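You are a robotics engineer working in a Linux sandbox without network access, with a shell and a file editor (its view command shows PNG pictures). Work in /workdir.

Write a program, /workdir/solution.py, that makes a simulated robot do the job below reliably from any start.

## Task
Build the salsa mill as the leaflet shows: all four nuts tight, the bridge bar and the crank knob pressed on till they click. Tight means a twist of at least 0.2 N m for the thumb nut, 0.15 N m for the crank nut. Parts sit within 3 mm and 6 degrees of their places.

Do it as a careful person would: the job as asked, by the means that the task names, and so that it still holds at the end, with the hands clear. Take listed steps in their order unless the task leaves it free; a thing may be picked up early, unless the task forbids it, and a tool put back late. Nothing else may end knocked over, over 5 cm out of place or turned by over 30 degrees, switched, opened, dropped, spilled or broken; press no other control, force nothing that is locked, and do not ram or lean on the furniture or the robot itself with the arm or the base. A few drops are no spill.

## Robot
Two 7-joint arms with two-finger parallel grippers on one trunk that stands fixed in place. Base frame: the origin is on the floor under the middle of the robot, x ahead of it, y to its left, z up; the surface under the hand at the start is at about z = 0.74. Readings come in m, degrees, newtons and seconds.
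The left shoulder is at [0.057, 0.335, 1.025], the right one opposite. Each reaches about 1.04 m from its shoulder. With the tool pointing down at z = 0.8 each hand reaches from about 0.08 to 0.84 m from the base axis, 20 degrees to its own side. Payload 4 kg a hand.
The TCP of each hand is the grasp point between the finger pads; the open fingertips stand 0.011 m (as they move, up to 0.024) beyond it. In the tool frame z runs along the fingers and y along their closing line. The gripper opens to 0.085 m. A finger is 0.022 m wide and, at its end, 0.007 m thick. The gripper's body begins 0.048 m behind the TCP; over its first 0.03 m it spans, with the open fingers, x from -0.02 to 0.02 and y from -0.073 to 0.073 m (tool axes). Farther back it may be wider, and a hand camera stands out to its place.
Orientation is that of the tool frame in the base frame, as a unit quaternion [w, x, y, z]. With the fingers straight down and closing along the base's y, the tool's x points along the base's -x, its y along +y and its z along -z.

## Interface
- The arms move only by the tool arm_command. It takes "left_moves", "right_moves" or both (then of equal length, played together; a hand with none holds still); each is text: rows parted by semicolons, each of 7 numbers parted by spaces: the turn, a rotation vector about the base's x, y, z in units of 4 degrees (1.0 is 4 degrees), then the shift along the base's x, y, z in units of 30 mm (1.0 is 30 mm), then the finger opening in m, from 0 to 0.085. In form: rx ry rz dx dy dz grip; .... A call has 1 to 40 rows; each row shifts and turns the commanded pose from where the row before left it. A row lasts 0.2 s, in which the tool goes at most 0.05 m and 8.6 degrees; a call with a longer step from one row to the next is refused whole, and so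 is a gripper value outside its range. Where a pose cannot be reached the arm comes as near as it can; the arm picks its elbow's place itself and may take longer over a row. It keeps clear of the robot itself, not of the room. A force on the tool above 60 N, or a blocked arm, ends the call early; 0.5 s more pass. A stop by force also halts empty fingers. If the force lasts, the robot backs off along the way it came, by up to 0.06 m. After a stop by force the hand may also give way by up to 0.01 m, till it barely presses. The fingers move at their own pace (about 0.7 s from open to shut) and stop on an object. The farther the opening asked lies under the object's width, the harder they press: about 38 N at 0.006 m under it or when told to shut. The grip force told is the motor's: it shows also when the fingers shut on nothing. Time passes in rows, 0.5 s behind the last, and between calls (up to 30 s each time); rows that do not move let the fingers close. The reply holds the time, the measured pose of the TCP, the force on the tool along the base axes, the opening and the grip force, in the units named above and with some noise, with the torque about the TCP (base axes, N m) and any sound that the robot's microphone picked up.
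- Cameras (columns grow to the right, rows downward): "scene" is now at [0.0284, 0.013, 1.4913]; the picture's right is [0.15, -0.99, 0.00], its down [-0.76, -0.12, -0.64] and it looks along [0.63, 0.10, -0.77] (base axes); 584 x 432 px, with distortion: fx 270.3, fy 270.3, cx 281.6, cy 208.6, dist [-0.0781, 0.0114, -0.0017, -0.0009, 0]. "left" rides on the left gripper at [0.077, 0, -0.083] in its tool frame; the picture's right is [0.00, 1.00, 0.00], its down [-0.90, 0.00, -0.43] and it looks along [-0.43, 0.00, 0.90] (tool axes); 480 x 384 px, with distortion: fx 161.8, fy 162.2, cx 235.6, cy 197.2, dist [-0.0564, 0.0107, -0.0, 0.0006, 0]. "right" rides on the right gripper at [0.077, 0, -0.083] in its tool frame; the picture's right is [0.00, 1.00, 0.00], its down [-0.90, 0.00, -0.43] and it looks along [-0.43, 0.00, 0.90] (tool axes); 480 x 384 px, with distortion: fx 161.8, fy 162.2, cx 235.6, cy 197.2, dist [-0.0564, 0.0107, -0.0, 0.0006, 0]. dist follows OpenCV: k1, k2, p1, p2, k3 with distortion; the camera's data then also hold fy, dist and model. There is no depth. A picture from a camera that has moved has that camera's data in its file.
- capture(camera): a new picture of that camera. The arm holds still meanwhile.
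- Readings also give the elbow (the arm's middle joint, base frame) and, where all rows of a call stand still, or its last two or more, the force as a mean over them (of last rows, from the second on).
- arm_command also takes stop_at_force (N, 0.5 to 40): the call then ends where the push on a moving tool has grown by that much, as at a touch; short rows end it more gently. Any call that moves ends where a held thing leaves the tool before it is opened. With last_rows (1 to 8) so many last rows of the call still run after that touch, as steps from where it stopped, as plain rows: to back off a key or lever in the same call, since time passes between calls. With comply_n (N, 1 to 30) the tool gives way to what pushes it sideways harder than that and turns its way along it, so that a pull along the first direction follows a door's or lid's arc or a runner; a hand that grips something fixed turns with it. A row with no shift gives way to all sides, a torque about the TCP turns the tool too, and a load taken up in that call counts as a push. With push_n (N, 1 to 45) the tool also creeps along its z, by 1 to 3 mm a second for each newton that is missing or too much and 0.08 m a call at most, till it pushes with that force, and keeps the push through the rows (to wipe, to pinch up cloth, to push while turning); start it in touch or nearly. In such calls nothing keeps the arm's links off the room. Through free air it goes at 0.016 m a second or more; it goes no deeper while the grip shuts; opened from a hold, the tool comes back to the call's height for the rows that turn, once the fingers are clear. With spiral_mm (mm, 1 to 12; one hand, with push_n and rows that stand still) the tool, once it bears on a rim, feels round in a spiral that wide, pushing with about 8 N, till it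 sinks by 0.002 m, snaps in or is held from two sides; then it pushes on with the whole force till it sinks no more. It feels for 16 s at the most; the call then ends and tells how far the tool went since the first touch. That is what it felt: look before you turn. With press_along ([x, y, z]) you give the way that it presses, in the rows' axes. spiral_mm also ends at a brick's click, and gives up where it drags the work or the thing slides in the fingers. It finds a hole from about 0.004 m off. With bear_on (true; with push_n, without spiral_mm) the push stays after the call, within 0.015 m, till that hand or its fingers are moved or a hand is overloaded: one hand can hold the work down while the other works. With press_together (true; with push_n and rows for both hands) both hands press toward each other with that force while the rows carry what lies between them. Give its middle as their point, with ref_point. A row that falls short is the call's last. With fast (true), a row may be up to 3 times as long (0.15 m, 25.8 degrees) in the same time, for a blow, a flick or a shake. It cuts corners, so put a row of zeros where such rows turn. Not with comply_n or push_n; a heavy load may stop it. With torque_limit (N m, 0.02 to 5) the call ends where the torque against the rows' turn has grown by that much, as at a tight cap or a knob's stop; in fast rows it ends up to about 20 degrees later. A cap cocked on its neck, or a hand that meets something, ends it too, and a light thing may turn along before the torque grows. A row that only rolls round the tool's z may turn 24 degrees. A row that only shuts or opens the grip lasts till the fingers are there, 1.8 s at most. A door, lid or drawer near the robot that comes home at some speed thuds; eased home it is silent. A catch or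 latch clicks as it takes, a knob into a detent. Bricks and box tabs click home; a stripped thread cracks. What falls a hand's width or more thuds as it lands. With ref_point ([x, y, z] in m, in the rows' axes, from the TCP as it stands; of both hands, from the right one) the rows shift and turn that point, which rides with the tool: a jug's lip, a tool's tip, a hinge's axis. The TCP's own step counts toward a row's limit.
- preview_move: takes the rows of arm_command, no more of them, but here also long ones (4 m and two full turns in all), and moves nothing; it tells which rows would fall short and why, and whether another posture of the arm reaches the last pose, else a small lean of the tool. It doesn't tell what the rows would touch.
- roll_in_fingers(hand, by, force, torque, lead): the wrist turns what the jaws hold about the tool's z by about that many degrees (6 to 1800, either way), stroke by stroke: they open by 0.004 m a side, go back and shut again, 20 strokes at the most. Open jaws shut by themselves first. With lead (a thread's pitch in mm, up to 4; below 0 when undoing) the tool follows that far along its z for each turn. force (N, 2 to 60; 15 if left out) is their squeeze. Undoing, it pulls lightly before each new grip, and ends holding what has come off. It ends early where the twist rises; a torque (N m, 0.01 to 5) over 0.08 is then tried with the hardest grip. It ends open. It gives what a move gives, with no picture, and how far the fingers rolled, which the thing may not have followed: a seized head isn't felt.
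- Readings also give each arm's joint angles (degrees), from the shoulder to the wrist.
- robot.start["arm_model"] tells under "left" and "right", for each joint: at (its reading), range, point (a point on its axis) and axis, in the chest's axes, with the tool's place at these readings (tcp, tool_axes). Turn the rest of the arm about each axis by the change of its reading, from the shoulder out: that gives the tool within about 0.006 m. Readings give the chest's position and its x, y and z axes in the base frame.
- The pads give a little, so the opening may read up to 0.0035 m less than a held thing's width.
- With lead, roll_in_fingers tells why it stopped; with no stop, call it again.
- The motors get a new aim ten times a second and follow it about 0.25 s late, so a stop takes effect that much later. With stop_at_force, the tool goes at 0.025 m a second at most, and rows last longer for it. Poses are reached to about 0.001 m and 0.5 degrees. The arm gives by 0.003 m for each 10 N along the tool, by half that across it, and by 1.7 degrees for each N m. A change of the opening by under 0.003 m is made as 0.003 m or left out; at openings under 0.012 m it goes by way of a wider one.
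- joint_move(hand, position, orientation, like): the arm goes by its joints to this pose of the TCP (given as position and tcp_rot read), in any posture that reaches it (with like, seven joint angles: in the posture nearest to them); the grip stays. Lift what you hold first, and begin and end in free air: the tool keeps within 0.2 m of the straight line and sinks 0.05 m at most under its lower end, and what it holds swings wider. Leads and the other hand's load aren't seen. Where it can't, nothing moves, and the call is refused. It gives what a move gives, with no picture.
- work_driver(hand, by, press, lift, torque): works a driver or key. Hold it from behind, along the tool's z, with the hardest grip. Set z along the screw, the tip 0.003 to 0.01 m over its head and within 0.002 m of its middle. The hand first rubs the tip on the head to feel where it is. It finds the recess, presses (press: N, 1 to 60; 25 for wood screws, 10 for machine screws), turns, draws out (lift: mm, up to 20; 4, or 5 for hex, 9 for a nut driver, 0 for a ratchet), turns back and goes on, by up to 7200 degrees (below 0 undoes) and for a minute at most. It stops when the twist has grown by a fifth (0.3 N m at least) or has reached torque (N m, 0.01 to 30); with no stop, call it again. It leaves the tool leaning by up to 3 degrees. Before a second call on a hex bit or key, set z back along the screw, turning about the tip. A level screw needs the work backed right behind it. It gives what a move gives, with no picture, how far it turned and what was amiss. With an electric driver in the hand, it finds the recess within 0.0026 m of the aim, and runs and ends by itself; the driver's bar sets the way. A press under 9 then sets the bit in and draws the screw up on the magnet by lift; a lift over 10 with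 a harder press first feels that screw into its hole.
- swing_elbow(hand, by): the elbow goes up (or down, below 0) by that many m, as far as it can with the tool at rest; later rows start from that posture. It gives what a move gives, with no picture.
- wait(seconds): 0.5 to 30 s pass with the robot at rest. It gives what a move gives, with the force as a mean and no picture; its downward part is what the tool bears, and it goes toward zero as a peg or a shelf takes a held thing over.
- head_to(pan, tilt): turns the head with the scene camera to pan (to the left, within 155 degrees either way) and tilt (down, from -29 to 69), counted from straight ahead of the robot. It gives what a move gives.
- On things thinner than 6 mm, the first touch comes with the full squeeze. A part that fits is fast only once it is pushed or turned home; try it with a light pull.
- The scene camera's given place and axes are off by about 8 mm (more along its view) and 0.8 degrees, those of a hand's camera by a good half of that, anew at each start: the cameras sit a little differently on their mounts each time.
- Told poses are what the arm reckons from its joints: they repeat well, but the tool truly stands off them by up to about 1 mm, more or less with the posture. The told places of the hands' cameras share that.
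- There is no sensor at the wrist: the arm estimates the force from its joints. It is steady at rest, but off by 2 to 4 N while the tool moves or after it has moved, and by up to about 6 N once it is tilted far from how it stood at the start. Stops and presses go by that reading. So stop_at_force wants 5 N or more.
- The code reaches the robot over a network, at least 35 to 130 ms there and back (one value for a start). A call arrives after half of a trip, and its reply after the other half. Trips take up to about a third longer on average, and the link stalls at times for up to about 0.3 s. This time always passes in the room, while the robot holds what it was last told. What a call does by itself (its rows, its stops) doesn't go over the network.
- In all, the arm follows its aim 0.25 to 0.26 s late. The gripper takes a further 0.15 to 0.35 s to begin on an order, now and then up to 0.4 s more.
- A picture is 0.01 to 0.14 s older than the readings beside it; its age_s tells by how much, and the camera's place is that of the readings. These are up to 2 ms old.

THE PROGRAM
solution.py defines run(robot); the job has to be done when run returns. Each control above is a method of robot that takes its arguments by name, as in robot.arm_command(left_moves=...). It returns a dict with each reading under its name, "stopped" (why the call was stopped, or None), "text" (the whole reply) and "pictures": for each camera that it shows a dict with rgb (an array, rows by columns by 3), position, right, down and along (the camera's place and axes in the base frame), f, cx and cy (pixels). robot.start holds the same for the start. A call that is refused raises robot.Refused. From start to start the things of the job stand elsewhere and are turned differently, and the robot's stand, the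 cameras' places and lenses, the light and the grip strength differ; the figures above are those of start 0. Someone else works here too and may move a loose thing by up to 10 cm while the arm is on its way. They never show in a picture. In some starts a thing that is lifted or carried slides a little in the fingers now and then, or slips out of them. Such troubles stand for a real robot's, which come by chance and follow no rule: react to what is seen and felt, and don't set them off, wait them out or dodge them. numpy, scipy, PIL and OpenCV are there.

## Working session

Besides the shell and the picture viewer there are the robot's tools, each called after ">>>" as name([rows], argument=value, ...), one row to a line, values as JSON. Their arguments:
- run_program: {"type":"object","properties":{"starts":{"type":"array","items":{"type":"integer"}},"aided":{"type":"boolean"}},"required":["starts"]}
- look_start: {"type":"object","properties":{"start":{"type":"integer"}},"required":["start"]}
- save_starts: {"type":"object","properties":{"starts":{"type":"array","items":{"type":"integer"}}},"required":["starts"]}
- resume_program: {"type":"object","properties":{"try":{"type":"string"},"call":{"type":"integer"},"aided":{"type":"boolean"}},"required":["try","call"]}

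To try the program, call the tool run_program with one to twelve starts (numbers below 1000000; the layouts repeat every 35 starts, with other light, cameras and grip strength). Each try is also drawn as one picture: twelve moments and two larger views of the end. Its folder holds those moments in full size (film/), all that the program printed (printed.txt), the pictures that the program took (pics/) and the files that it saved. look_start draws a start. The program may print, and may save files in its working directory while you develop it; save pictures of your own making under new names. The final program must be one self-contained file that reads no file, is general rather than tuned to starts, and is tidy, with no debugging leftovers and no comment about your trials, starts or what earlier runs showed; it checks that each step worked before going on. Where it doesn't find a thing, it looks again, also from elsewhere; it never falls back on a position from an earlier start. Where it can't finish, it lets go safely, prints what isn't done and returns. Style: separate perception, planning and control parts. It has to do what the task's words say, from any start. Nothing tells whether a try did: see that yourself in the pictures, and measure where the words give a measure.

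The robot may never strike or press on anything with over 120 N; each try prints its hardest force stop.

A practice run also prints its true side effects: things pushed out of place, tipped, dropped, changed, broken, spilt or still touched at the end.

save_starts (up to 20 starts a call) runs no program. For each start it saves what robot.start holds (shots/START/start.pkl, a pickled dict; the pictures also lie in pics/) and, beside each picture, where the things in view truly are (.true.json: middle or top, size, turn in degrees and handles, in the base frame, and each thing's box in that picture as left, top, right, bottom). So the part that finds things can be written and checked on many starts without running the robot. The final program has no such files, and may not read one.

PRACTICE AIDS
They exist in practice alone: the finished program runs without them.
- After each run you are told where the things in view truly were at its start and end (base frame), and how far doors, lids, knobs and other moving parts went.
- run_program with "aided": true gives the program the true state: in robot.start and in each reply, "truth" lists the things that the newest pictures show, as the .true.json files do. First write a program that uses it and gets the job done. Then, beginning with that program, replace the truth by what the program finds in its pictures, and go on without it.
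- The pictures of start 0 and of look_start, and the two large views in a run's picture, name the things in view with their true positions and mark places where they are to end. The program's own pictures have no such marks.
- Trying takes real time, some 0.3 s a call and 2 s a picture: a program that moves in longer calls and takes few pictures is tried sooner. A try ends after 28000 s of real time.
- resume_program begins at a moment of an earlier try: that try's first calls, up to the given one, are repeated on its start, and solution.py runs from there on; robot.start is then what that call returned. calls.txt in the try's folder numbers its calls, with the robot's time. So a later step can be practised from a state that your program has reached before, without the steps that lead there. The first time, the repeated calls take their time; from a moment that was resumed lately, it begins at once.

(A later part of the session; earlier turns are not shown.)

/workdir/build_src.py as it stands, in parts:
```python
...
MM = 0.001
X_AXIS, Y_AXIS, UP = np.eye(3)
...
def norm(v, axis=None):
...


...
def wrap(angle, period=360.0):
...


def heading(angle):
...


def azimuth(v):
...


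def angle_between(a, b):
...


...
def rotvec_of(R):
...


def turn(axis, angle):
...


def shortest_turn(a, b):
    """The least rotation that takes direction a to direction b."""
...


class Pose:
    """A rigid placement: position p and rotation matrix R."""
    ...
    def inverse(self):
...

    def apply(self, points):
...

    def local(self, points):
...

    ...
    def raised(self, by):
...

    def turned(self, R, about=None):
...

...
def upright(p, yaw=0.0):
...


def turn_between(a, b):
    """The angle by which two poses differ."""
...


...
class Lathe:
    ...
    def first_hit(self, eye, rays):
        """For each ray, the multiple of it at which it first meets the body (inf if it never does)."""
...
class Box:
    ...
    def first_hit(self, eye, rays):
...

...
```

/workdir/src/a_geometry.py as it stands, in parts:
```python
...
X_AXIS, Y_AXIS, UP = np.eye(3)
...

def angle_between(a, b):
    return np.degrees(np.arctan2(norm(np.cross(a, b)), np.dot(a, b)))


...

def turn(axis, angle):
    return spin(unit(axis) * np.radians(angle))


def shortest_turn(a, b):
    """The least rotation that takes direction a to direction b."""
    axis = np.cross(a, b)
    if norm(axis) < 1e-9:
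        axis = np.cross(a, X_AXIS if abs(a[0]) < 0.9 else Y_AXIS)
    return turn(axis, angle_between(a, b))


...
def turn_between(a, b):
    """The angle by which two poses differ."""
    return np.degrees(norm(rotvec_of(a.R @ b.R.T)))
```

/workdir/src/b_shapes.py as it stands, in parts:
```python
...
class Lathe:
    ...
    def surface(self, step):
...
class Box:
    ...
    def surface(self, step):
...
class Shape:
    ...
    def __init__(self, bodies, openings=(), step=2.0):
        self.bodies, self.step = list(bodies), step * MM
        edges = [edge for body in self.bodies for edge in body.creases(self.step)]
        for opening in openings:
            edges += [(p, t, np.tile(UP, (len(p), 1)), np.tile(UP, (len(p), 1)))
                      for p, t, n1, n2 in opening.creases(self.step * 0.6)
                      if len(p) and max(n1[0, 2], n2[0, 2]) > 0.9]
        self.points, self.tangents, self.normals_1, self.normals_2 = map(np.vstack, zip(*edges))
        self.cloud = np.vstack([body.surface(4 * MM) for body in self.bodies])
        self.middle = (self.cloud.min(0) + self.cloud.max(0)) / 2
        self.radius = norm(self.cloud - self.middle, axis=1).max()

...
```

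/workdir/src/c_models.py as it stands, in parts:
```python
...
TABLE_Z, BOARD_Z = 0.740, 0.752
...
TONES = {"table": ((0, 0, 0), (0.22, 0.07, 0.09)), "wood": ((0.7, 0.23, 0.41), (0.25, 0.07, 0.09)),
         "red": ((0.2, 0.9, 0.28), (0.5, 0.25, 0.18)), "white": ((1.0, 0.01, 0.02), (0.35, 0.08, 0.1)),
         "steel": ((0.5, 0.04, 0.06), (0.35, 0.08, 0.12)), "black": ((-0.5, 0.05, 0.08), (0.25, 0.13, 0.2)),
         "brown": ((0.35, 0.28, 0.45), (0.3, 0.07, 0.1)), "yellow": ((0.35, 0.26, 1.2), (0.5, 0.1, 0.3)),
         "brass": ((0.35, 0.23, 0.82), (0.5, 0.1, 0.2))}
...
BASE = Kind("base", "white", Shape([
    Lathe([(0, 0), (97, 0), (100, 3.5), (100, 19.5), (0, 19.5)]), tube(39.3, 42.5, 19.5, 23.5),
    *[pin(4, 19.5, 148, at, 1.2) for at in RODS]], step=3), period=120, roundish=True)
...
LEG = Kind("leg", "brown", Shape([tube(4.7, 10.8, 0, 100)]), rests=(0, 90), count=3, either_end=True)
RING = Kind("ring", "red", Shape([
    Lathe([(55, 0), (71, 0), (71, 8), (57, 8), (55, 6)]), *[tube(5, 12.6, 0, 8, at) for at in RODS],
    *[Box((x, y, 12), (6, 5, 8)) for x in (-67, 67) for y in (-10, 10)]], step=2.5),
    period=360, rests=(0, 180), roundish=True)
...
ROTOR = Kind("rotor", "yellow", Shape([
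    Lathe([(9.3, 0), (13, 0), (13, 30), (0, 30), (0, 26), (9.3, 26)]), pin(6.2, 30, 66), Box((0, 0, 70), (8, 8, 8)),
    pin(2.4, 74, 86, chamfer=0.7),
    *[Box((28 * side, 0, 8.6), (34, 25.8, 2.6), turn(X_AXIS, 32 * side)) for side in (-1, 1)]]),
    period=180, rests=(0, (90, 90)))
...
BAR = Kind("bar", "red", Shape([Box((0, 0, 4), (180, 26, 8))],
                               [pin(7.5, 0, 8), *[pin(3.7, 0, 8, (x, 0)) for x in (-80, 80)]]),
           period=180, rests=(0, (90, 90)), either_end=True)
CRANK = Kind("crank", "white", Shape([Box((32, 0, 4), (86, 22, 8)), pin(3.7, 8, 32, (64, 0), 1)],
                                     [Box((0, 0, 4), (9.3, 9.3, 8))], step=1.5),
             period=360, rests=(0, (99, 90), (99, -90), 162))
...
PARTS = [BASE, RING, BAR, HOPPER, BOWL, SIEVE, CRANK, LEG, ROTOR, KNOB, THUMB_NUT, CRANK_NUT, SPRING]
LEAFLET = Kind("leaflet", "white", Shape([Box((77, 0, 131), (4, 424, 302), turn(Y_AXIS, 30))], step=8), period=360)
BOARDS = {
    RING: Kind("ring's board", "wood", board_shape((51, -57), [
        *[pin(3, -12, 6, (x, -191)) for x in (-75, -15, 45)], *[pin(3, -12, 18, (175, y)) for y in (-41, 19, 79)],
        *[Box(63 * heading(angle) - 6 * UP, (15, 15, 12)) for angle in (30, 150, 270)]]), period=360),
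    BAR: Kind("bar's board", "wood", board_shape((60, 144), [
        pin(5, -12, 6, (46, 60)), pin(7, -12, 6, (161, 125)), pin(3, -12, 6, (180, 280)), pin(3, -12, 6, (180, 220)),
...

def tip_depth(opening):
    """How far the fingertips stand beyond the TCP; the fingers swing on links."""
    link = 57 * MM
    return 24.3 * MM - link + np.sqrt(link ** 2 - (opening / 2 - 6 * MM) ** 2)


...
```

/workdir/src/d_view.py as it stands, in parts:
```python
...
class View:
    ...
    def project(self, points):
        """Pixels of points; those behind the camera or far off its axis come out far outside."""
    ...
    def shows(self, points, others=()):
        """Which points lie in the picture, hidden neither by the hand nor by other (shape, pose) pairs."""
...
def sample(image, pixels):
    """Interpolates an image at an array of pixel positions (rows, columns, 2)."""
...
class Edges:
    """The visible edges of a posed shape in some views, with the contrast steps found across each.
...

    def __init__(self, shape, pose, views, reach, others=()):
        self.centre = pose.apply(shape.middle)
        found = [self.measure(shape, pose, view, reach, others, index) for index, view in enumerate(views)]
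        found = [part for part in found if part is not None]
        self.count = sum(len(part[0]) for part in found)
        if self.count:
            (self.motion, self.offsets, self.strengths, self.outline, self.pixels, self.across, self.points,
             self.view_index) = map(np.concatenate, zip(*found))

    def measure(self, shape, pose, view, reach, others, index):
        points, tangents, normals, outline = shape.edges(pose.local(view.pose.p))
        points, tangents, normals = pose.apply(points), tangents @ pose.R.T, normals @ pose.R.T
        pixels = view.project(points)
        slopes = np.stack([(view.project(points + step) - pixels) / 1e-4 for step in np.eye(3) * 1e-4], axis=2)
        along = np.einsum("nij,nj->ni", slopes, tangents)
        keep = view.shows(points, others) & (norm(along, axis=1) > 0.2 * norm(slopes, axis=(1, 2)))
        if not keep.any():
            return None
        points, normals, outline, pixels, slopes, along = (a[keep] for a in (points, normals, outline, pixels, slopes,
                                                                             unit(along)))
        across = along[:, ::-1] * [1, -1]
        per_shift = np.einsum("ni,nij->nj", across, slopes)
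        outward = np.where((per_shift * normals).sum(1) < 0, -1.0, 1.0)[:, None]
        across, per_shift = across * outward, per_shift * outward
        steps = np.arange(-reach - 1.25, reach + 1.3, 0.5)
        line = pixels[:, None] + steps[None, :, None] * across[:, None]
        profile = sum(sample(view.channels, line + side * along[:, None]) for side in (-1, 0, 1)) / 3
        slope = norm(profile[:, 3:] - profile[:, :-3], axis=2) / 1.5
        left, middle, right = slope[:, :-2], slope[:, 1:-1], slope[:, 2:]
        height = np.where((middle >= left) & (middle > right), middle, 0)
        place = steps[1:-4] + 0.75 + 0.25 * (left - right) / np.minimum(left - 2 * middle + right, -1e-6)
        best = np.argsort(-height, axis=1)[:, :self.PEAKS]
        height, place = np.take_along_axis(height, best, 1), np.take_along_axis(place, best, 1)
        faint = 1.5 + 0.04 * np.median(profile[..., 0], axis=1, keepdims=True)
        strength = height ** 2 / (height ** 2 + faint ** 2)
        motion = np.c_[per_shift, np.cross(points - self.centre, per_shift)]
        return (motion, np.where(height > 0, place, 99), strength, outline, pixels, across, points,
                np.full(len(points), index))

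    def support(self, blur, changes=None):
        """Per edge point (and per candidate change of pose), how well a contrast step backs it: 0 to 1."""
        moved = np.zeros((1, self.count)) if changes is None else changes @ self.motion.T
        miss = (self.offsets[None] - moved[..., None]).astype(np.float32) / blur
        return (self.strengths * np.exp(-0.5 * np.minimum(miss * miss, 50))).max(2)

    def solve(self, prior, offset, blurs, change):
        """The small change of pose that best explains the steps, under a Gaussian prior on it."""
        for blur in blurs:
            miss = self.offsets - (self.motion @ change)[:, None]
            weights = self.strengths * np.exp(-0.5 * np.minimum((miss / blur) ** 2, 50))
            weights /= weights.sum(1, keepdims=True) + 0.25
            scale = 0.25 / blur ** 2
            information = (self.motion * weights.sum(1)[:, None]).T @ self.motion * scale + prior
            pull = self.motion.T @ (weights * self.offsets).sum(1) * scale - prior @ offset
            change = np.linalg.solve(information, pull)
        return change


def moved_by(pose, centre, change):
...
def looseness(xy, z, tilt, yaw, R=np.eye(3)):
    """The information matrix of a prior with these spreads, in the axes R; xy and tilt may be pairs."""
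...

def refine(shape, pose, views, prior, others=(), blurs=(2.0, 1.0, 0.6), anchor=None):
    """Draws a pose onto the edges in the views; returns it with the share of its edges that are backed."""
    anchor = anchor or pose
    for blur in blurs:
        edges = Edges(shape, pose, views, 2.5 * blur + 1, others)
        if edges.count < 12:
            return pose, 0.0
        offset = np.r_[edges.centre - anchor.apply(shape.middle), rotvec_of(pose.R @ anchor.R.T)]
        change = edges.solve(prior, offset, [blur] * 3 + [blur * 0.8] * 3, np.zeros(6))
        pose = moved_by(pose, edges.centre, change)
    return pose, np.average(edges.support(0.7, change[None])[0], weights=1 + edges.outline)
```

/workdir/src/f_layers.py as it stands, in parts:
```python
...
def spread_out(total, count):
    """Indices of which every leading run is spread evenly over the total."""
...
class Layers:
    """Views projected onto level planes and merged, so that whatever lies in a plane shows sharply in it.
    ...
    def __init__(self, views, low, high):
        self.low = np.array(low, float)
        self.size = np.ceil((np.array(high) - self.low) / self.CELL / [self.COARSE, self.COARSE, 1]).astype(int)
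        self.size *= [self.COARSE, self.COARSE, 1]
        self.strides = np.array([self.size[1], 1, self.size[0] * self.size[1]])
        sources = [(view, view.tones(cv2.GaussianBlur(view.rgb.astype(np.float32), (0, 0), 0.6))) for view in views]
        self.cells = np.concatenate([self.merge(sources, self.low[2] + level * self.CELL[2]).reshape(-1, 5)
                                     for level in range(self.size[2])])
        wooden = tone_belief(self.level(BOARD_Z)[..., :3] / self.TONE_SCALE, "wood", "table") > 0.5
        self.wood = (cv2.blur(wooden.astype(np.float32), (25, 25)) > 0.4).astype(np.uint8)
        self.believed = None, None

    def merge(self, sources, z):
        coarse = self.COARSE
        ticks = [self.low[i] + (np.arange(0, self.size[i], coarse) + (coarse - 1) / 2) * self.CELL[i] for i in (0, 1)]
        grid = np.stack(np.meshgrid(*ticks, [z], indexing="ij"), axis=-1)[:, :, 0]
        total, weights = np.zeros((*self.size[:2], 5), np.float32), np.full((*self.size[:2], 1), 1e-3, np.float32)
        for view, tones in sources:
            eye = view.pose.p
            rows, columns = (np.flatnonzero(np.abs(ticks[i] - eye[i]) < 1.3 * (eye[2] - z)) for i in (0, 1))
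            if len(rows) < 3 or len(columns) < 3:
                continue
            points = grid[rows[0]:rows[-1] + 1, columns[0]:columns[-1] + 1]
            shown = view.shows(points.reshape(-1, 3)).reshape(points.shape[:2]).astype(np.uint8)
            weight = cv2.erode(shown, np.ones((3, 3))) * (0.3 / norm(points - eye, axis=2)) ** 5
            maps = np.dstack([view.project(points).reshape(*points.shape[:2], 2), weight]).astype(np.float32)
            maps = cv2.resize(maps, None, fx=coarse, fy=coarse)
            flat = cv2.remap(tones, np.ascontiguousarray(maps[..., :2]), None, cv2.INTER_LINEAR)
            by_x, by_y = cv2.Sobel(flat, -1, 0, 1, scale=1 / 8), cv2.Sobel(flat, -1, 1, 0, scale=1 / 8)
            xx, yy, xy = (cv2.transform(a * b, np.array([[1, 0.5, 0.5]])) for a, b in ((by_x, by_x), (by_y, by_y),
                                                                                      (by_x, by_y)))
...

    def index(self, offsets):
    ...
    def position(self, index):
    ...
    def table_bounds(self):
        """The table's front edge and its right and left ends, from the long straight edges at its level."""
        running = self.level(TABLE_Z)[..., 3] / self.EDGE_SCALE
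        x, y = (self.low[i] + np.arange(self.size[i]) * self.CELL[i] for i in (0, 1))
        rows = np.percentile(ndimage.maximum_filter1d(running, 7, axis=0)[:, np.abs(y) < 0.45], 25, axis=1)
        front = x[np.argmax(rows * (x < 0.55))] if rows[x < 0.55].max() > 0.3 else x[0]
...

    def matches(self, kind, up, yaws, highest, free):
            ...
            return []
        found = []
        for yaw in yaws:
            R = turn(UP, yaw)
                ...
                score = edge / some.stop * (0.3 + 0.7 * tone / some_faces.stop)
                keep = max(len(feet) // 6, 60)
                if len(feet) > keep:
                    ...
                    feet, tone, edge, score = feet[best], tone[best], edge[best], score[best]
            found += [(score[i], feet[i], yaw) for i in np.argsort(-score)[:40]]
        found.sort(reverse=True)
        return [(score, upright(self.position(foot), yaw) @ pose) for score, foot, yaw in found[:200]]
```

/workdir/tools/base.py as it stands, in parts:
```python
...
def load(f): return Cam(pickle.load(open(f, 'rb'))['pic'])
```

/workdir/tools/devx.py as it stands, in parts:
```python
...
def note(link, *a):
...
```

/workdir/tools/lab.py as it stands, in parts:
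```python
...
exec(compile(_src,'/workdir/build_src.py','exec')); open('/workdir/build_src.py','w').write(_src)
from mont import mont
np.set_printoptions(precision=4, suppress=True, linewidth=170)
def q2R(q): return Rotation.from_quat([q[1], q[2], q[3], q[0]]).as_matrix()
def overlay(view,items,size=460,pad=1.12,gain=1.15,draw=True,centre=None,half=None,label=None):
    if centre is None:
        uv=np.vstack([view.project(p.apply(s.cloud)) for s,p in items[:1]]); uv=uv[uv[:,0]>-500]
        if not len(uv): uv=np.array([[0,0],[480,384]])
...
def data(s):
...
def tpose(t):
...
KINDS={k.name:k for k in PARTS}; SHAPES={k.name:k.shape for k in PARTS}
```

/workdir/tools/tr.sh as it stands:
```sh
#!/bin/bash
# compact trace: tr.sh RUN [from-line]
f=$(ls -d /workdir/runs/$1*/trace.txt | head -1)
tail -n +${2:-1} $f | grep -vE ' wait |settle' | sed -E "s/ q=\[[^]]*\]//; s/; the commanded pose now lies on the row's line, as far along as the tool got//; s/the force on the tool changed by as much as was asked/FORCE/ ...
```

```bash
cd /workdir
python3 - <<'E'
s=open('src/d_view.py').read()
s=s.replace('''    def __init__(self, shape, pose, views, reach, others=()):
        self.centre = pose.apply(shape.middle)
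''','''    def __init__(self, shape, pose, views, reach, others=(), pivot=None):
        self.centre = pose.apply(shape.middle if pivot is None else pivot)
''')
a=s.index("def refine(")
s=s[:a]+'''def refine(shape, pose, views, prior, others=(), blurs=(2.0, 1.0, 0.6), pivot=None):
    """Draws a pose onto the edges in the views; returns it with the share of its edges that are backed.

    The prior bounds the shift of the pivot, a point of the shape, and the turn about it.
    """
    start, pivot = pose, shape.middle if pivot is None else pivot
    for blur in blurs:
        edges = Edges(shape, pose, views, 2.5 * blur + 1, others, pivot)
        if edges.count < 12:
            return start, 0.0
        offset = np.r_[edges.centre - start.apply(pivot), rotvec_of(pose.R @ start.R.T)]
        change = edges.solve(prior, offset, [blur] * 3 + [blur * 0.8] * 3)
        pose = moved_by(pose, edges.centre, change)
    return pose, float(np.average(edges.support(0.7, change), weights=1 + edges.outline))
'''
a=s.index("    def support(self"); b=s.index("        for blur in blurs:\n            miss")
s=s[:a]+'''    def support(self, blur, change=np.zeros(6)):
        """Per edge point, how well a contrast step backs it after a small change of pose: 0 to 1."""
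        miss = (self.offsets - (self.motion @ change)[:, None]) / blur
        return (self.strengths * np.exp(-0.5 * np.minimum(miss * miss, 50))).max(1)

    def solve(self, prior, offset, blurs):
        """The small change of pose that best explains the steps, under a Gaussian prior on it."""
        change = np.zeros(6)
'''+s[b:]
s=s.replace('''        found = [self.measure(shape, pose, view, reach, others, index) for index, view in enumerate(views)]''','''        found = [self.measure(shape, pose, view, reach, others) for view in views]''')
s=s.replace('''            (self.motion, self.offsets, self.strengths, self.outline, self.pixels, self.across, self.points,
             self.view_index) = map(np.concatenate, zip(*found))''','''            self.motion, self.offsets, self.strengths, self.outline = map(np.concatenate, zip(*found))''')
s=s.replace("def measure(self, shape, pose, view, reach, others, index):","def measure(self, shape, pose, view, reach, others):")
s=s.replace('''        return (motion, np.where(height > 0, place, 99), strength, outline, pixels, across, points,
                np.full(len(points), index))''','''        return motion, np.where(height > 0, place, 99), strength, outline''')
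open('src/d_view.py','w').write(s)

s=open('src/f_layers.py').read()
s=s.replace("        found = []\n        for yaw in yaws:","        found, wanted = [], max(30, 900 // len(yaws))\n        for yaw in yaws:")
s=s.replace("keep = max(len(feet) // 6, 60)","keep = max(len(feet) // 6, 2 * wanted)")
s=s.replace("np.argsort(-score)[:40]]","np.argsort(-score)[:wanted]]")
s=s.replace('''        found.sort(reverse=True)
        return [(score, upright(self.position(foot), yaw) @ pose) for score, foot, yaw in found[:200]]
''','''        best_by_place = {}
        for score, foot, yaw in sorted(found):
            best_by_place[tuple(self.position(foot) // 0.008), yaw // 30] = score, foot, yaw
        return [(score, upright(self.position(foot), yaw) @ pose)
                for score, foot, yaw in sorted(best_by_place.values(), reverse=True)[:150]]
''')
open('src/f_layers.py','w').write(s)
E
cat > src/g_search.py <<'E'


class Thing:
    """A thing of some kind at a pose. Its score tells how well the pictures back that pose.

    Once it is built in, its host is the thing that it sits on.
    """

    def __init__(self, kind, pose, score=1.0):
        self.kind, self.pose, self.score, self.host = kind, pose, score, None

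    @property
    def middle(self):
        return self.pose.apply(self.kind.shape.middle)

    @property
    def cloud(self):
        return self.pose.apply(self.kind.shape.cloud)

    def near(self, other, gap=0.0):
        return norm(self.middle - other.middle) < self.kind.shape.radius + other.kind.shape.radius + gap

    def overlaps(self, other):
        if not self.near(other):
            return False
        small, large = sorted((self.cloud, other.cloud), key=len)
        return np.isfinite(cKDTree(large).query(small, distance_upper_bound=3 * MM)[0]).mean() > 0.45

    def rest_error(self, rest):
        """The least turn that brings this direction of the thing, or one alike to it, straight up."""
        up = self.pose.R[2]
        if self.kind.either_end and up[2] < 0:
            rest = -rest
        period = self.kind.period or 1e-6
        rest = turn(UP, round((azimuth(up) - azimuth(rest)) / period) * period) @ rest
        return shortest_turn(self.pose.R @ rest, UP)


def turn_angle(R):
    return np.degrees(norm(rotvec_of(R)))


def blockers(thing, things):
    """The (shape, pose) pairs that may hide some of a thing."""
    return [(other.kind.shape, other.pose) for other in things
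            if other is not thing and other.kind.tone != "wood" and other.near(thing, 0.1)]


def best_views(thing, views, count):
    points = thing.cloud[spread_out(len(thing.kind.shape.cloud), 30)]
    worth = [view.shows(points).mean() / norm(view.pose.p - thing.middle) ** 2 for view in views]
    return [views[i] for i in np.argsort(worth)[::-1][:count] if worth[i] > 0]


def best_yaw(thing, views, others):
    """The thing's pose turned about its own axis to where the edges back it best."""
    def backing(pose):
        edges = Edges(thing.kind.shape, pose, views, 4, others)
        return edges.support(1.5).mean() if edges.count else 0
    return max((thing.pose @ upright((0, 0, 0), yaw) for yaw in np.arange(0, thing.kind.period, 5)), key=backing)


def tone_share(thing, views, others):
    """The share of a thing's visible surface that has its kind's tone."""
    shape, (middle, spread) = thing.kind.shape, TONES[thing.kind.tone]
    points = shape.cloud[spread_out(len(shape.cloud), 300)]
    alike = [np.zeros(1)]
    for view in views:
        eye = thing.pose.local(view.pose.p)
        facing = thing.pose.apply(points[shape.first_hit(eye, points - eye) > 0.998])
        pixels = view.project(facing[view.shows(facing, others)])
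        if len(pixels):
            tones = view.tones(sample(view.rgb, pixels[None]))[0]
            alike.append(norm((tones - middle) / spread, axis=1) < 2.5)
    return np.concatenate(alike).mean()


def fit_thing(kind, pose, views, known, any_yaw=False):
    """The thing that the views show near a pose; one that all but rests flat is taken to rest flat."""
    thing = Thing(kind, pose)
    views, others = best_views(thing, views, 5), blockers(thing, known)
    prior = looseness(5 * MM, 4 * MM, 12, 12)
    if any_yaw:
        thing.pose, _ = refine(kind.shape, pose, views, prior, others, blurs=(2.5, 1.2))
        thing.pose = best_yaw(thing, views[:3], others)
    thing.pose, thing.score = refine(kind.shape, thing.pose, views, prior, others, blurs=(3.0, 2.0, 1.2, 0.8, 0.6))
    error = min((thing.rest_error(rest) for rest in kind.rests), key=turn_angle)
    if turn_angle(error) < min(np.degrees(2 * MM / kind.shape.radius), 8):
        thing.pose, thing.score = refine(kind.shape, thing.pose.turned(error, thing.middle), views,
                                         looseness(2 * MM, 2 * MM, 0.05, 3), others, blurs=(0.8, 0.6))
    thing.score *= min(1, 0.4 + tone_share(thing, views[:3], others))
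    thing.score *= 1 if turn_angle(thing.rest_error(kind.rests[0])) < 15 else 0.9
    return thing


def leaning(kind):
    """Directions of a thing that point up when it leans on a board's edge or a peg."""
    most = min(np.degrees(np.arctan2(BOARD_Z - TABLE_Z, kind.shape.radius)), 45)
    ups = {}
    for rest in kind.rests[:2 if kind.shape.radius < 0.06 else 1]:
        for angle, about in itertools.product((most / 2, most), range(0, 360, 45) if kind.period else (90, 270)):
            up = shortest_turn(UP, rest) @ turn(heading(about), angle) @ UP
            ups[tuple(up) if kind.period else round(angle_between(up, UP))] = up
    return list(ups.values())


class Search:
    """A search for things within a box of space, in some views, beside the things that are known."""

    PLAUSIBLE = 0.38

    def __init__(self, views, low, high, known=(), ruled_out=()):
        self.views, self.low, self.high = views, np.array(low), np.array(high)
        self.known, self.ruled_out = list(known), ruled_out

    @functools.cached_property
    def layers(self):
        return Layers(self.views, self.low, self.high)

    def free_cells(self):
        """The cells within the box that no known thing takes up."""
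        layers = self.layers
        taken = np.zeros(layers.size[[2, 0, 1]], bool)
        for thing in self.known:
            cells = np.round((thing.cloud - layers.low) / layers.CELL).astype(int)
            x, y, z = cells[((cells >= 0) & (cells < layers.size)).all(1)].T
            for rise, dx, dy in itertools.product((0,) if thing.kind.tone == "wood" else (-1, 0, 1), (-1, 0), (-1, 0)):
                taken[np.clip(z + rise, 0, len(taken) - 1), x + dx, y + dy] = True
        inside = [(self.low[i] <= layers.ticks[i]) & (layers.ticks[i] <= self.high[i]) for i in (0, 1)]
        return (~taken & inside[0][:, None] & inside[1]).ravel()

    def guesses(self, kind, ups, highest, count, yaws=None):
        """The most promising poses for a thing that rests with one of these directions up."""
        matches, free = [], self.free_cells() if ups else None
        for up in ups:
            span = 360 if abs(up[2]) < 0.9999 else 0 if kind.roundish else kind.period
            step = np.clip(np.degrees(5 * MM / kind.shape.radius), 3, 20) * (8 if kind.roundish else 1)
            matches += self.layers.matches(kind, up, yaws or np.arange(0, max(span, 1), step), highest, free)
        picked = []
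        for score, pose in sorted(matches, key=lambda match: -match[0]):
            if len(picked) == count or score < 0.12:
                break
            guess = Thing(kind, pose, score)
            twins = [other for other in picked if norm((other.middle - guess.middle)[:2]) < kind.shape.radius * 0.7]
            if len(twins) < 3 and all(angle_between(other.pose.axis, pose.axis) > 25
                                      or abs(other.middle[2] - guess.middle[2]) > 7 * MM for other in twins):
                picked.append(guess)
        return [guess.pose for guess in picked]

    def is_new(self, thing, found):
        return (thing.score > self.PLAUSIBLE and thing.cloud[:, 2].min() > TABLE_Z - 6 * MM
                and not any(map(thing.overlaps, self.known + found))
                and not any(other.kind is thing.kind and norm(other.middle - thing.middle) < 0.012
                            for other in self.ruled_out))

    def find(self, kind, count=1, expected=(), highest=BOARD_Z + 0.014):
        """Up to count things of a kind: first where they are expected, then resting in ever less usual ways."""
        fits, found = [fit_thing(kind, pose, self.views, self.known) for pose in expected], []
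        sure = 0.5 if kind.shape.radius > 0.04 else 0.64
        for ups in ([], kind.rests[:1], kind.rests[1:], leaning(kind)):
            fits += [fit_thing(kind, pose, self.views, self.known, kind.roundish)
                     for pose in self.guesses(kind, ups, highest, 3 * count + 3)]
            found = []
            for thing in sorted(fits, key=lambda fit: -fit.score):
                if len(found) < count and self.is_new(thing, found):
                    found.append(thing)
            if len(found) == count and found[-1].score > sure:
                break
        note("find", kind.name, len(fits), [(round(t.score, 2), mm(t.middle), round(t.pose.tilt)) for t in sorted(fits, key=lambda fit: -fit.score)[:count + 1]], len(found))  #DEV
        self.known += found
        return found
E
cat > src/h_scene.py <<'E'


# ======================================================================================
# Perception: the scene
# ======================================================================================

class Load:
    """A thing between the fingers: its pose in the tool's frame, and the point of it that they pinch."""

    def __init__(self, thing, hold, grasp):
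        self.thing, self.hold, self.width, self.pinched = thing, hold, grasp.width, grasp.pinched

    def measure(self, view, known):
        """Finds the thing in the hand, where it may have slid or swung; tells whether it is there."""
        shape, pose = self.thing.kind.shape, view.tool @ self.hold
        closing, others = view.tool.R[:, 1], blockers(Thing(self.thing.kind, pose), known)
        axes = upright((0, 0, 0), azimuth(closing) - 90).R
        prior = looseness((0.6 * MM, 0.7 * MM), 2.5 * MM, (2.5, 5), 2.5, axes)

        def fit(slide, swing):
            seed = pose.turned(turn(closing, swing), pose.apply(self.pinched)).raised(-slide * MM)
            found, score = refine(shape, seed, [view], prior, others, (2.5, 1.5, 1, 0.6), self.pinched)
            return score - 0.04 * bool(slide or swing) - 0.001 * (abs(slide) + abs(swing)), found

        fits = [fit(slide, 0) for slide in (0, -5, 5, 10, 16, 23)]
        if max(score for score, _ in fits) < 0.55:
            fits += [fit(slide, swing) for slide in (0, 7, 15) for swing in (-45, -28, -13, 13, 28, 45)]
        score, found = max(fits, key=lambda fit: fit[0])
        note("in hand", self.thing.kind.name, round(score, 2), len(fits), mm(found.apply(self.pinched) - pose.apply(self.pinched), 1), np.degrees(rotvec_of(found.R @ pose.R.T) @ axes).round(1))  #DEV
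        if score < 0.3:
            return False
        self.hold, self.thing.pose = view.tool.inverse() @ found, found
        return True


class Scene:
    """What is known of the table and the things on it."""

    def __init__(self):
        self.things, self.ruled_out = [], []
        self.low, self.high = np.array([0.24, -0.74, TABLE_Z]), np.array([1.0, 0.82, TABLE_Z + 0.128])

    def of(self, kind):
        return [thing for thing in self.things if thing.kind is kind]

    def loose(self, kind=None):
        return [thing for thing in self.things if thing.kind in PARTS and thing.kind is not BASE
                and thing.host is None and kind in (None, thing.kind)]

    def carried_by(self, thing):
        """A thing and all that is built onto it."""
        return [thing] + [part for other in self.things if other.host is thing for part in self.carried_by(other)]

    def besides(self, thing):
        left_out = self.carried_by(thing)
        return [other for other in self.things if other not in left_out]

    def shift(self, thing, pose):
        change = pose @ thing.pose.inverse()
        for part in self.carried_by(thing):
            part.pose = change @ part.pose

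    def take_stock(self, views):
        """Finds the table's edges, the leaflet, the boards and the parts in views of the whole table."""
        search = Search(views, self.low, self.high)
        self.low[0], self.low[1], self.high[1] = search.layers.table_bounds()
        search.low, search.high = self.low + [0.2, 0, 0], self.high
        for pose in search.guesses(LEAFLET, [UP], TABLE_Z, 1, range(-30, 31, 3)):
            pose, _ = refine(LEAFLET.shape, pose, views, looseness(0.01, 0.5 * MM, 0.3, 3), blurs=(3, 2, 1))
            search.known.append(Thing(LEAFLET, pose))
        search.low, expected = self.low, {}
        for kind in PARTS:
            found = search.find(kind, kind.count, expected.get(kind, ()))
            board = self.board_under(found[0], views, search.known) if found and kind in BOARDS else None
            if board:
                search.known.append(board)
                expected.update({stored: [board.pose @ Pose(np.array(place) * MM) for place in places]
                                 for stored, places in STORED_BESIDE[kind].items()})
        self.things = search.known

    @staticmethod
    def board_under(part, views, known):
        """The board on whose blocks the ring or the bar lies; it also tells which way round the part is."""
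        kind, fits = BOARDS[part.kind], []
        for yaw in range(0, 360, 120 if part.kind is RING else 180):
            board = Thing(kind, upright([*part.pose.p[:2], BOARD_Z + 0.012], part.pose.yaw + yaw))
            board.pose, board.score = refine(kind.shape, board.pose, best_views(board, views, 6),
                                             looseness(4 * MM, 0.1 * MM, 0.02, 2), blockers(board, known), (3, 2, 1))
            fits.append((board.score, yaw, board))
        score, yaw, board = max(fits)
        note("board", part.kind.name, round(score, 2), yaw, mm(board.pose.p), round(board.pose.yaw))  #DEV
        if score < 0.25:
            return None
        part.pose = part.pose @ upright((0, 0, 0), yaw)
        return board

    def search_near(self, views, point, distance, without=None):
        """A search round a point; by the mill it also covers what may lie on the mill."""
        low, high = np.maximum(point - distance, self.low), np.minimum(point + distance, self.high)
        low[2], high[2] = TABLE_Z, TABLE_Z + 0.3
        return Search(views, low, np.maximum(high, low + 0.04), self.besides(without), self.ruled_out)

    def top_near(self, point):
        """The highest level that something near a point may have come to rest on."""
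        tops = [part.cloud[:, 2].max() for base in self.of(BASE) if norm((base.pose.p - point)[:2]) < 0.25
                for part in self.carried_by(base)]
        return max(tops + [BOARD_Z + 0.025])

    def confirm(self, thing, views):
        """Finds a loose thing again in close views, at or near its place; tells whether it is there."""
        search = self.search_near(views, thing.middle, 0.11 + thing.kind.shape.radius, thing)
        highest = max(thing.cloud[:, 2].min() + 0.01, BOARD_Z + 0.014)
        found = search.find(thing.kind, expected=[thing.pose], highest=highest)
        if found:
            pose = found[0].pose
            if thing.kind.period:
                turns = np.arange(0, 360, thing.kind.period)
                pose = min((pose @ upright((0, 0, 0), yaw) for yaw in turns), key=lambda p: turn_between(p, thing.pose))
            self.shift(thing, pose)
        return bool(found)

    def refresh_neighbours(self, thing, views):
        """Sharpens the poses of the loose things next to one, as far as the views show them well."""
        for other in self.loose():
            if other is not thing and other.near(thing, 0.05):
                fit = fit_thing(other.kind, other.pose, views, self.besides(other))
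                if fit.score > 0.6:
                    other.pose = fit.pose

    def follow_mill(self, top, views, load=None):
        """Fits the mill anew, from its base up to the given part; tells whether it stands where it stood."""
        chain = [top]
        while chain[0].host:
            chain.insert(0, chain[0].host)
        scores = []
        for part in chain:
            prior = looseness(2.5 * MM, 1 * MM, 0.15, 1.5) if part.kind is BASE else \
                looseness(0.7 * MM, 0.3 * MM, 0.7, 4 if part.kind in (ROTOR, CRANK) else 0.7)
            others = blockers(part, self.things + ([load.thing] if load else []))
            pose, score = refine(part.kind.shape, part.pose, views, prior, others)
            note("  mill", part.kind.name, round(score, 2), mm(pose.p - part.pose.p, 1), round(wrap(pose.yaw - part.pose.yaw), 1), round(pose.tilt, 1))  #DEV
            if score > 0.35:
                self.shift(part, pose)
            scores.append(score)
        return max(scores) > 0.4
E
python3 - <<'E'
s=open('/workdir/src/f_layers.py').read()
s=s.replace('''        sources = [''','''        self.ticks = [self.low[i] + np.arange(self.size[i]) * self.CELL[i] for i in (0, 1)]
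        sources = [''')
s=s.replace('''        ticks = [self.low[i] + (np.arange(0, self.size[i], coarse) + (coarse - 1) / 2) * self.CELL[i] for i in (0, 1)]''','''        ticks = [fine.reshape(-1, coarse).mean(1) for fine in self.ticks]''')
s=s.replace('''        x, y = (self.low[i] + np.arange(self.size[i]) * self.CELL[i] for i in (0, 1))
''','''        x, y = self.ticks
''')
open('/workdir/src/f_layers.py','w').write(s)
s=open('/workdir/src/c_models.py').read()
s=s.replace('''

def tip_depth''','''STORED_BESIDE = {RING: {LEG: [(175, y, -12) for y in (-41, 19, 79)]}, BAR: {CRANK: [(122, 0, 0)]}}


def tip_depth''').replace("}\n\nSTORED","}\nSTORED")
open('/workdir/src/c_models.py','w').write(s)
s=open('/workdir/tools/lab.py').read()
s=s.replace("from mont import mont\n","from mont import mont\nVERB=[True]\ndef note(*a):\n    if VERB[0]: print(*a)\ndef mm(v,d=0): return '('+' '.join(f'{x*1e3:.{d}f}' for x in np.ravel(v))+')'\n")
open('/workdir/tools/lab.py','w').write(s)
E
cat > tools/det.py <<'E'
import sys; sys.path.insert(0,'/workdir/tools')
from lab import *
import time
VERB[0]=False
def tc(t): return tpose(t).apply(KINDS[t['kind']].shape.middle) if t['tilt']<2 else np.array(t['centre'])
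for s in map(int,sys.argv[1:]):
    V,T=data(s); t0=time.time(); S=Scene(); S.take_stock(V); out=f'{s} {time.time()-t0:.0f}s n={len(S.things)}'; dz=[]
    for x in S.things:
        tr=[t for t in T if t['kind']==x.kind.name]
        if not tr: continue
        t=min(tr,key=lambda t:norm(tc(t)-x.middle)); e=norm(tc(t)-x.middle); ey=wrap(x.pose.yaw-t['yaw'],x.kind.period) if x.kind.period else 0
        if t['tilt']<1: dz.append(x.pose.p[2]-t['foot_top_z'][0])
        if e>.005 or abs(x.pose.tilt-t['tilt'])>8 or abs(ey)>3 or x.score<.48: out+=f' | {x.kind.name} {x.score:.2f} e{e*1e3:.0f} t{x.pose.tilt:.0f}/{t["tilt"]} y{ey:.0f}'
    print(out,'dz',mm(np.percentile(dz,[10,50,90]),1),flush=True)
    pickle.dump((S.low,S.high,[(x.kind.name,x.pose.p,x.pose.R) for x in S.things]),open(f'/tmp/scene{s}.pkl','wb'))
E
export OMP_NUM_THREADS=1; (python3 tools/det.py 0 1 2 3 4 5 6 7 > /tmp/o1 2>&1 &) ; python3 tools/det.py 11 13 14 15 16 17 18 19 > /tmp/o2 2>&1; sleep 20; cat /tmp/o1 /tmp/o2
```

```text
0 27s n=20 dz (-1.7 -0.9 0.5)
1 24s n=20 | sieve 0.58 e417 t7/0 y0 dz (-2.0 -1.0 -0.7)
2 22s n=20 dz (-1.4 -0.6 1.3)
3 22s n=20 | crank nut 0.58 e1 t11/0 y0 dz (-0.7 -0.1 0.6)
4 24s n=20 | sieve 0.70 e490 t149/0 y0 | rotor 0.70 e1 t102/101 y8 dz (-1.5 0.0 1.1)
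5 26s n=20 | sieve 0.57 e493 t160/0 y0 dz (-0.6 0.4 1.4)
6 19s n=20 dz (-0.2 0.7 1.3)
7 18s n=20 dz (-0.5 0.7 1.7)
11 23s n=20 | sieve 0.54 e5 t8/0 y0 | thumb nut 0.63 e2 t14/0 y0 | crank nut 0.51 e3 t14/42 y0 dz (-1.5 0.2 1.5)
13 22s n=20 | thumb nut 0.50 e5 t163/90 y0 dz (-2.4 -1.5 0.1)
14 37s n=20 | sieve 0.59 e465 t178/0 y0 dz (-1.3 -0.3 0.4)
15 26s n=20 | sieve 0.55 e268 t152/0 y0 dz (-1.0 0.0 1.2)
16 20s n=20 dz (-0.7 -0.1 0.7)
17 22s n=20 | sieve 0.59 e367 t161/0 y0 dz (-1.1 -0.5 0.9)
18 24s n=20 | sieve 0.67 e467 t4/0 y0 dz (-1.8 -0.5 0.5)
19 31s n=20 | sieve 0.70 e416 t161/0 y0 dz (-1.9 -0.4 0.7)
```

```bash
cd /workdir && python3 - <<'E'
import pickle,numpy as np
for s in (1,4,5,14,15,17,18,19):
    lo,hi,T=pickle.load(open(f'/tmp/scene{s}.pkl','rb'))
    print(s,[(n,p.round(3).tolist()) for n,p,R in T if n in('sieve','base','leaflet','bowl')])
E
```

```text
1 [('leaflet', [0.837, -0.123, 0.741]), ('base', [0.622, 0.091, 0.738]), ('bowl', [0.44, 0.313, 0.75]), ('sieve', [0.878, -0.26, 0.745])]
4 [('leaflet', [0.764, -0.063, 0.742]), ('base', [0.524, 0.136, 0.739]), ('bowl', [0.379, 0.413, 0.752]), ('sieve', [0.374, 0.418, 0.786])]
5 [('leaflet', [0.846, -0.139, 0.742]), ('base', [0.563, 0.151, 0.739]), ('bowl', [0.473, 0.419, 0.752]), ('sieve', [0.474, 0.422, 0.796])]
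14 [('leaflet', [0.896, -0.259, 0.742]), ('base', [0.645, -0.002, 0.739]), ('bowl', [0.543, 0.275, 0.751]), ('sieve', [0.543, 0.274, 0.781])]
15 [('leaflet', [0.814, -0.293, 0.741]), ('base', [0.593, -0.037, 0.739]), ('bowl', [0.397, 0.0, 0.739]), ('sieve', [0.398, -0.001, 0.783])]
17 [('leaflet', [0.85, -0.065, 0.741]), ('base', [0.638, 0.096, 0.738]), ('bowl', [0.442, 0.258, 0.751]), ('sieve', [0.442, 0.256, 0.794])]
18 [('leaflet', [0.878, -0.266, 0.741]), ('base', [0.612, -0.003, 0.739]), ('bowl', [0.476, 0.227, 0.751]), ('sieve', [0.941, -0.438, 0.742])]
19 [('leaflet', [0.767, -0.204, 0.741]), ('base', [0.579, 0.096, 0.738]), ('bowl', [0.441, 0.314, 0.751]), ('sieve', [0.44, 0.315, 0.793])]
```

```bash
cd /workdir && python3 - <<'E'
s=open('src/g_search.py').read()
a=s.index("    def overlaps(self"); b=s.index("    def rest_error")
s=s[:a]+'''    def clashes(self, other):
        """Whether this thing would be in the other one, have its very edges, or lie behind the leaflet."""
        if other.kind.tone == "wood" or not self.near(other):
            return False
        if other.kind is LEAFLET:
            x, y, z = other.pose.local(self.cloud).T
            return ((x > 0.6 * z + 0.008) & (np.abs(y) < 0.25)).any()
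        edges = self.pose.apply(self.kind.shape.points)
        return np.isfinite(cKDTree(other.cloud).query(edges, distance_upper_bound=3.5 * MM)[0]).mean() > 0.35

'''+s[b:]
s=s.replace("map(thing.overlaps,","map(thing.clashes,")
s=s.replace('''def turn_angle(R):
    return np.degrees(norm(rotvec_of(R)))


''','')
open('src/g_search.py','w').write(s)
s=open('src/a_geometry.py').read()
s=s.replace('''def turn(axis, angle):''','''def turn_angle(R):
    return np.degrees(np.arccos(np.clip((np.trace(R) - 1) / 2, -1, 1)))


def turn(axis, angle):''').replace("    return np.degrees(norm(rotvec_of(a.R @ b.R.T)))","    return turn_angle(a.R @ b.R.T)")
s=s.replace('''def angle_between(a, b):
    return np.degrees(np.arctan2(norm(np.cross(a, b)), np.dot(a, b)))''','''def cross(a, b):
    """The cross product of two single vectors."""
    return np.array([a[1] * b[2] - a[2] * b[1], a[2] * b[0] - a[0] * b[2], a[0] * b[1] - a[1] * b[0]])


def angle_between(a, b):
    return np.degrees(np.arctan2(norm(cross(a, b)), np.dot(a, b)))''')
s=s.replace("axis = np.cross(a, b)","axis = cross(a, b)").replace("axis = np.cross(a, X_AXIS","axis = cross(a, X_AXIS")
open('src/a_geometry.py','w').write(s)
s=open('src/b_shapes.py').read()
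s=s.replace("body.surface(4 * MM)","body.surface(max(self.step, 4 * MM))")
open('src/b_shapes.py','w').write(s)
s=open('src/k_reach.py').read()
s=s.replace("np.cross(","cross(")
open('src/k_reach.py','w').write(s)
E
python3 - <<'E'
import pickle,numpy as np
s=pickle.load(open('/workdir/shots/0/start.pkl','rb')); print(s['arm_model']['left']['range'])
E
for r in 008_start9 009 010 011 012 013_start9; do tools/tr.sh $r | grep -E "inhand|gf=(3|4)" | awk '/inhand/{if(p)print $3,$4,p; p=""} /gf=/{for(i=1;i<=NF;i++) if($i~/^w=/) p=$i}' | uniq; done | head -40; tools/tr.sh 013_start9 | grep -E "roll|keys" | cut -c1-420 | head -8
```

```text
[[-175.0, 175.0], [-126.0, 126.0], [-175.0, 175.0], [2.0, 145.0], [-175.0, 175.0], [-117.0, 117.0], [-175.0, 175.0]]
ring inhand w=0.0161
ring inhand w=0.0156
thumb nut w=0.0464
ring inhand w=0.0165
thumb nut w=0.0253
thumb nut w=0.026
rotor inhand w=0.0055
spring inhand w=0.0055
bar inhand w=0.026
sieve inhand w=0.0161
rotor inhand w=0.0128
spring inhand w=0.0128
bar inhand w=0.026
crank inhand w=0.022
crank nut w=0.0275
sieve inhand w=0.0161
rotor inhand w=0.0128
spring inhand w=0.0128
bar inhand w=0.026
crank inhand w=0.022
crank nut w=0.0275
knob inhand w=0.0275
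#161 t=274 r roll {'hand': 'right', 'by': 720, 'lead': 1.25, 'torque': 0.25} p=[ 0.5632 -0.1625  0.8671] F=[-0.2, 0.2, -0.9] T=[0.04, 0.14, -0.07] w=0.0411 gf=0.1 ['fingers rolled: 720.0', 'strokes: 5']
#164 t=334 r roll {'hand': 'right', 'by': 720, 'lead': 1.25, 'torque': 0.25} p=[ 0.5631 -0.1623  0.8677] F=[-1.2, 0.6, -0.3] T=[-0.09, 0.01, -0.15] w=0.0416 gf=0.0 ['fingers rolled: 720.0', 'strokes: 5']
#167 t=396 r roll {'hand': 'right', 'by': 720, 'lead': 1.25, 'torque': 0.25} p=[ 0.5618 -0.1629  0.8678] F=[-0.4, -0.4, -1.5] T=[0.11, 0.12, 0.07] w=0.0416 gf=0.0 ['fingers rolled: 720.0', 'strokes: 5']
#170 t=418 r roll {'hand': 'right', 'by': 720, 'lead': 1.25, 'torque': 0.25} p=[ 0.5623 -0.1646  0.8681] F=[0.0, 1.2, 0.5] T=[-0.18, 0.15, -0.06] w=0.0411 gf=0.1 ['fingers rolled: 12.0', 'strokes: 2', 'stopped: the twist at the wrist rose to the torque asked for']
```

```bash
cd /workdir && awk '/^def run/,0' runs/013_start9/solution.py | tail -42 | cut -c1-260; grep -E "roll" runs/013_start9/trace.txt | grep -oE "q=\[[^]]*\]"; grep -B2 -m1 " roll " runs/013_start9/trace.txt | grep -oE "^#[0-9]+ t=[0-9]+ . [a-z]+|q=\[[^]]*\]"; tail -5 runs/013_start9/calls.txt | cut -c1-200; grep -h -i -E "left the|slid|slip|heard" runs/0{08,09,10,11,12,13}*/trace.txt | grep -oE "\['.*" | sed -E 's/[0-9.]+//g' | sort | uniq -c | cut -c1-250
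```

```text
    hold = pick(R, 'spring', P, top(0, 0, 6, 200, 0.0196), 0.04, 0.012)
    put(R, 'spring', hold, upright(H.apply([0, 0, .145])), 0.057, 0.03); R.look(); tru(link, 'coil spring')
    P = tp(now('bridge bar'))
    hold = pick(R, 'bar', P, top(0, 0, -5, 0, 0.026), 0.045, 0.0)
    put(R, 'bar', hold, H@upright([0, 0, .168], 0), 0.034, 0.04, force=15); R.look(); tru(link, 'bridge bar')
    R.asked = 0
    for x in (30, -30):
        t = H@top(x, 0, 176, 90, 0.0)
        travel(R, t.raised(0.006), 0.9); R.move(R.aim.raised(-0.02), step=0.003, stop_at_force=35); note(link, 'press', (R.pose.p-t.p)*1e3); R.move(R.aim.raised(0.04)); R.look(); tru(link, 'bridge bar')
    P = tp(now('crank arm'), (-0.032, 0))
    hold = pick(R, 'crank', P, top(14, 0, -3, 180, 0.022), 0.04, 0.0)
    put(R, 'crank', hold, H@upright([0, 0, .181], 0), 0.021, 0.036, force=12); R.look(); tru(link, 'crank arm')
    P = upright(tp(now('crank nut')).p, 0)
    hold = pick(R, 'crank nut', P, top(0, 0, 5, 200, 0.027), 0.045, 0.012)
    put(R, 'crank nut', hold, upright(H.apply([0, 0, .189])), 0.013, None, force=10); R.look(); tru(link, 'crank nut')
    R.grip(0.04); R.move(R.aim.raised(0.03)); R.look(); tru(link, 'crank nut'); tru(link, 'crank arm')
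    out = H.R[:, 0]; pinp = H.apply([.064, 0, .203]); L.asked = 0.035
    Rh = tool_rotation(azimuth(out)+180, lean_toward(-out, 55)); t = Pose(pinp-Rh[:, 2]*0.012, Rh)
    note(link, 'hold', L.reach.posture(t))
    travel(L, t.shifted(-0.05*t.axis), 1.0); L.move(t, step=0.01); L.grip(0.0); L.look()
    R.move(R.aim.raised(-0.033), step=0.01)
    for k in range(5):
        r = link.call('roll_in_fingers', hand='right', by=720, lead=1.25, torque=0.25); R.aim = R.pose; R.asked = R.opening; R.look(); tru(link, 'crank nut'); tru(link, 'crank arm')
        if r['stopped']: break
    R.move(R.aim.raised(0.06)); L.grip(0.035); L.move(t.shifted(-0.06*t.axis), step=0.02); park(L)
    c = np.array([0.664, -0.39, 0.7385]); R.asked = 0.05; vs = []
    for y in (130, 220): travel(R, Pose([*c[:2], .83], tool_rotation(y)), 0.95 if y == 130 else .83); vs.append(R.look())
    fits = []
    for az in range(0, 360, 30):
        Rk = turn(UP, az)@turn(Y_AXIS, 83.6); P = Pose(c+UP*.0128-Rk[:, 2]*.022, Rk)
        Q, sc = refine(SHAPES['knob'], P, vs, looseness(.004, .001, 1, 20), blurs=(4, 3, 2, 1, .6)); fits.append((sc, az, Q))
    sc, az, P = max(fits); note(link, 'knob', sc, az, P.p, P.axis)
    opts = []
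    for flip in (0, 180):
        Rg = turn(Y_AXIS, -42)@tool_rotation(flip); G = Pose(np.array([0, 0, .016])+Rg[:, 2]*(0.003-tip_depth(.025)), Rg)
        for yaw in range(0, 360, 20):
            goal = H@upright([.064, 0, .189], yaw); opts.append((R.reach.strain(P@G)+R.reach.strain((goal@G).raised(.04))+abs(R.reach.posture(goal@G)[4]-R.reach.posture(P@G)[4])/300, flip, yaw, G, goal))
    s, flip, yaw, G, goal = min(opts); note(link, 'plan', s, flip, yaw)
    hold = pick(R, 'knob', P, G, 0.05, 0.012)
    put(R, 'knob', hold, goal, 0.024, 0.045, force=12); R.look(); tru(link, 'crank knob')
    R.asked = 0; t = H@top(64, 0, 233, 90, 0.0)
    travel(R, t.raised(0.008), 0.95); R.move(R.aim.raised(-0.026), step=0.003, stop_at_force=35); note(link, 'press', (R.pose.p-t.p)*1e3); R.move(R.aim.raised(0.04)); R.look(); tru(link, 'crank knob'); tru(link, 'hopper')
q=[43, 45, 44, 84, -31, 64, -153]
q=[42, 45, 42, 84, -30, 64, -154]
q=[43, 45, 43, 84, -31, 64, -154]
q=[19, 39, 1, 84, 0, 57, -17]
#158 t=223 l wait
q=[86, 51, 29, 101, 83, 26, 40]
#160 t=224 r arm
q=[20, 40, 0, 84, 2, 57, 0]
#161 t=274 r roll
q=[43, 45, 44, 84, -31, 64, -153]
207 477.8 s arm_command
208 480.1 s arm_command
209 481.1 s arm_command
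210 482.1 s wait
211 482.2 s capture
      1 ['fingers rolled: ', 'strokes: ', 'stopped: it turns too hard, or the strokes slip, at about  N m']
      3 ['heard: snap']
      1 ['heard: thud']
      1 ['stopped in row  (left hand): the held thing left the tool; the commanded pose is now the measured one']
```

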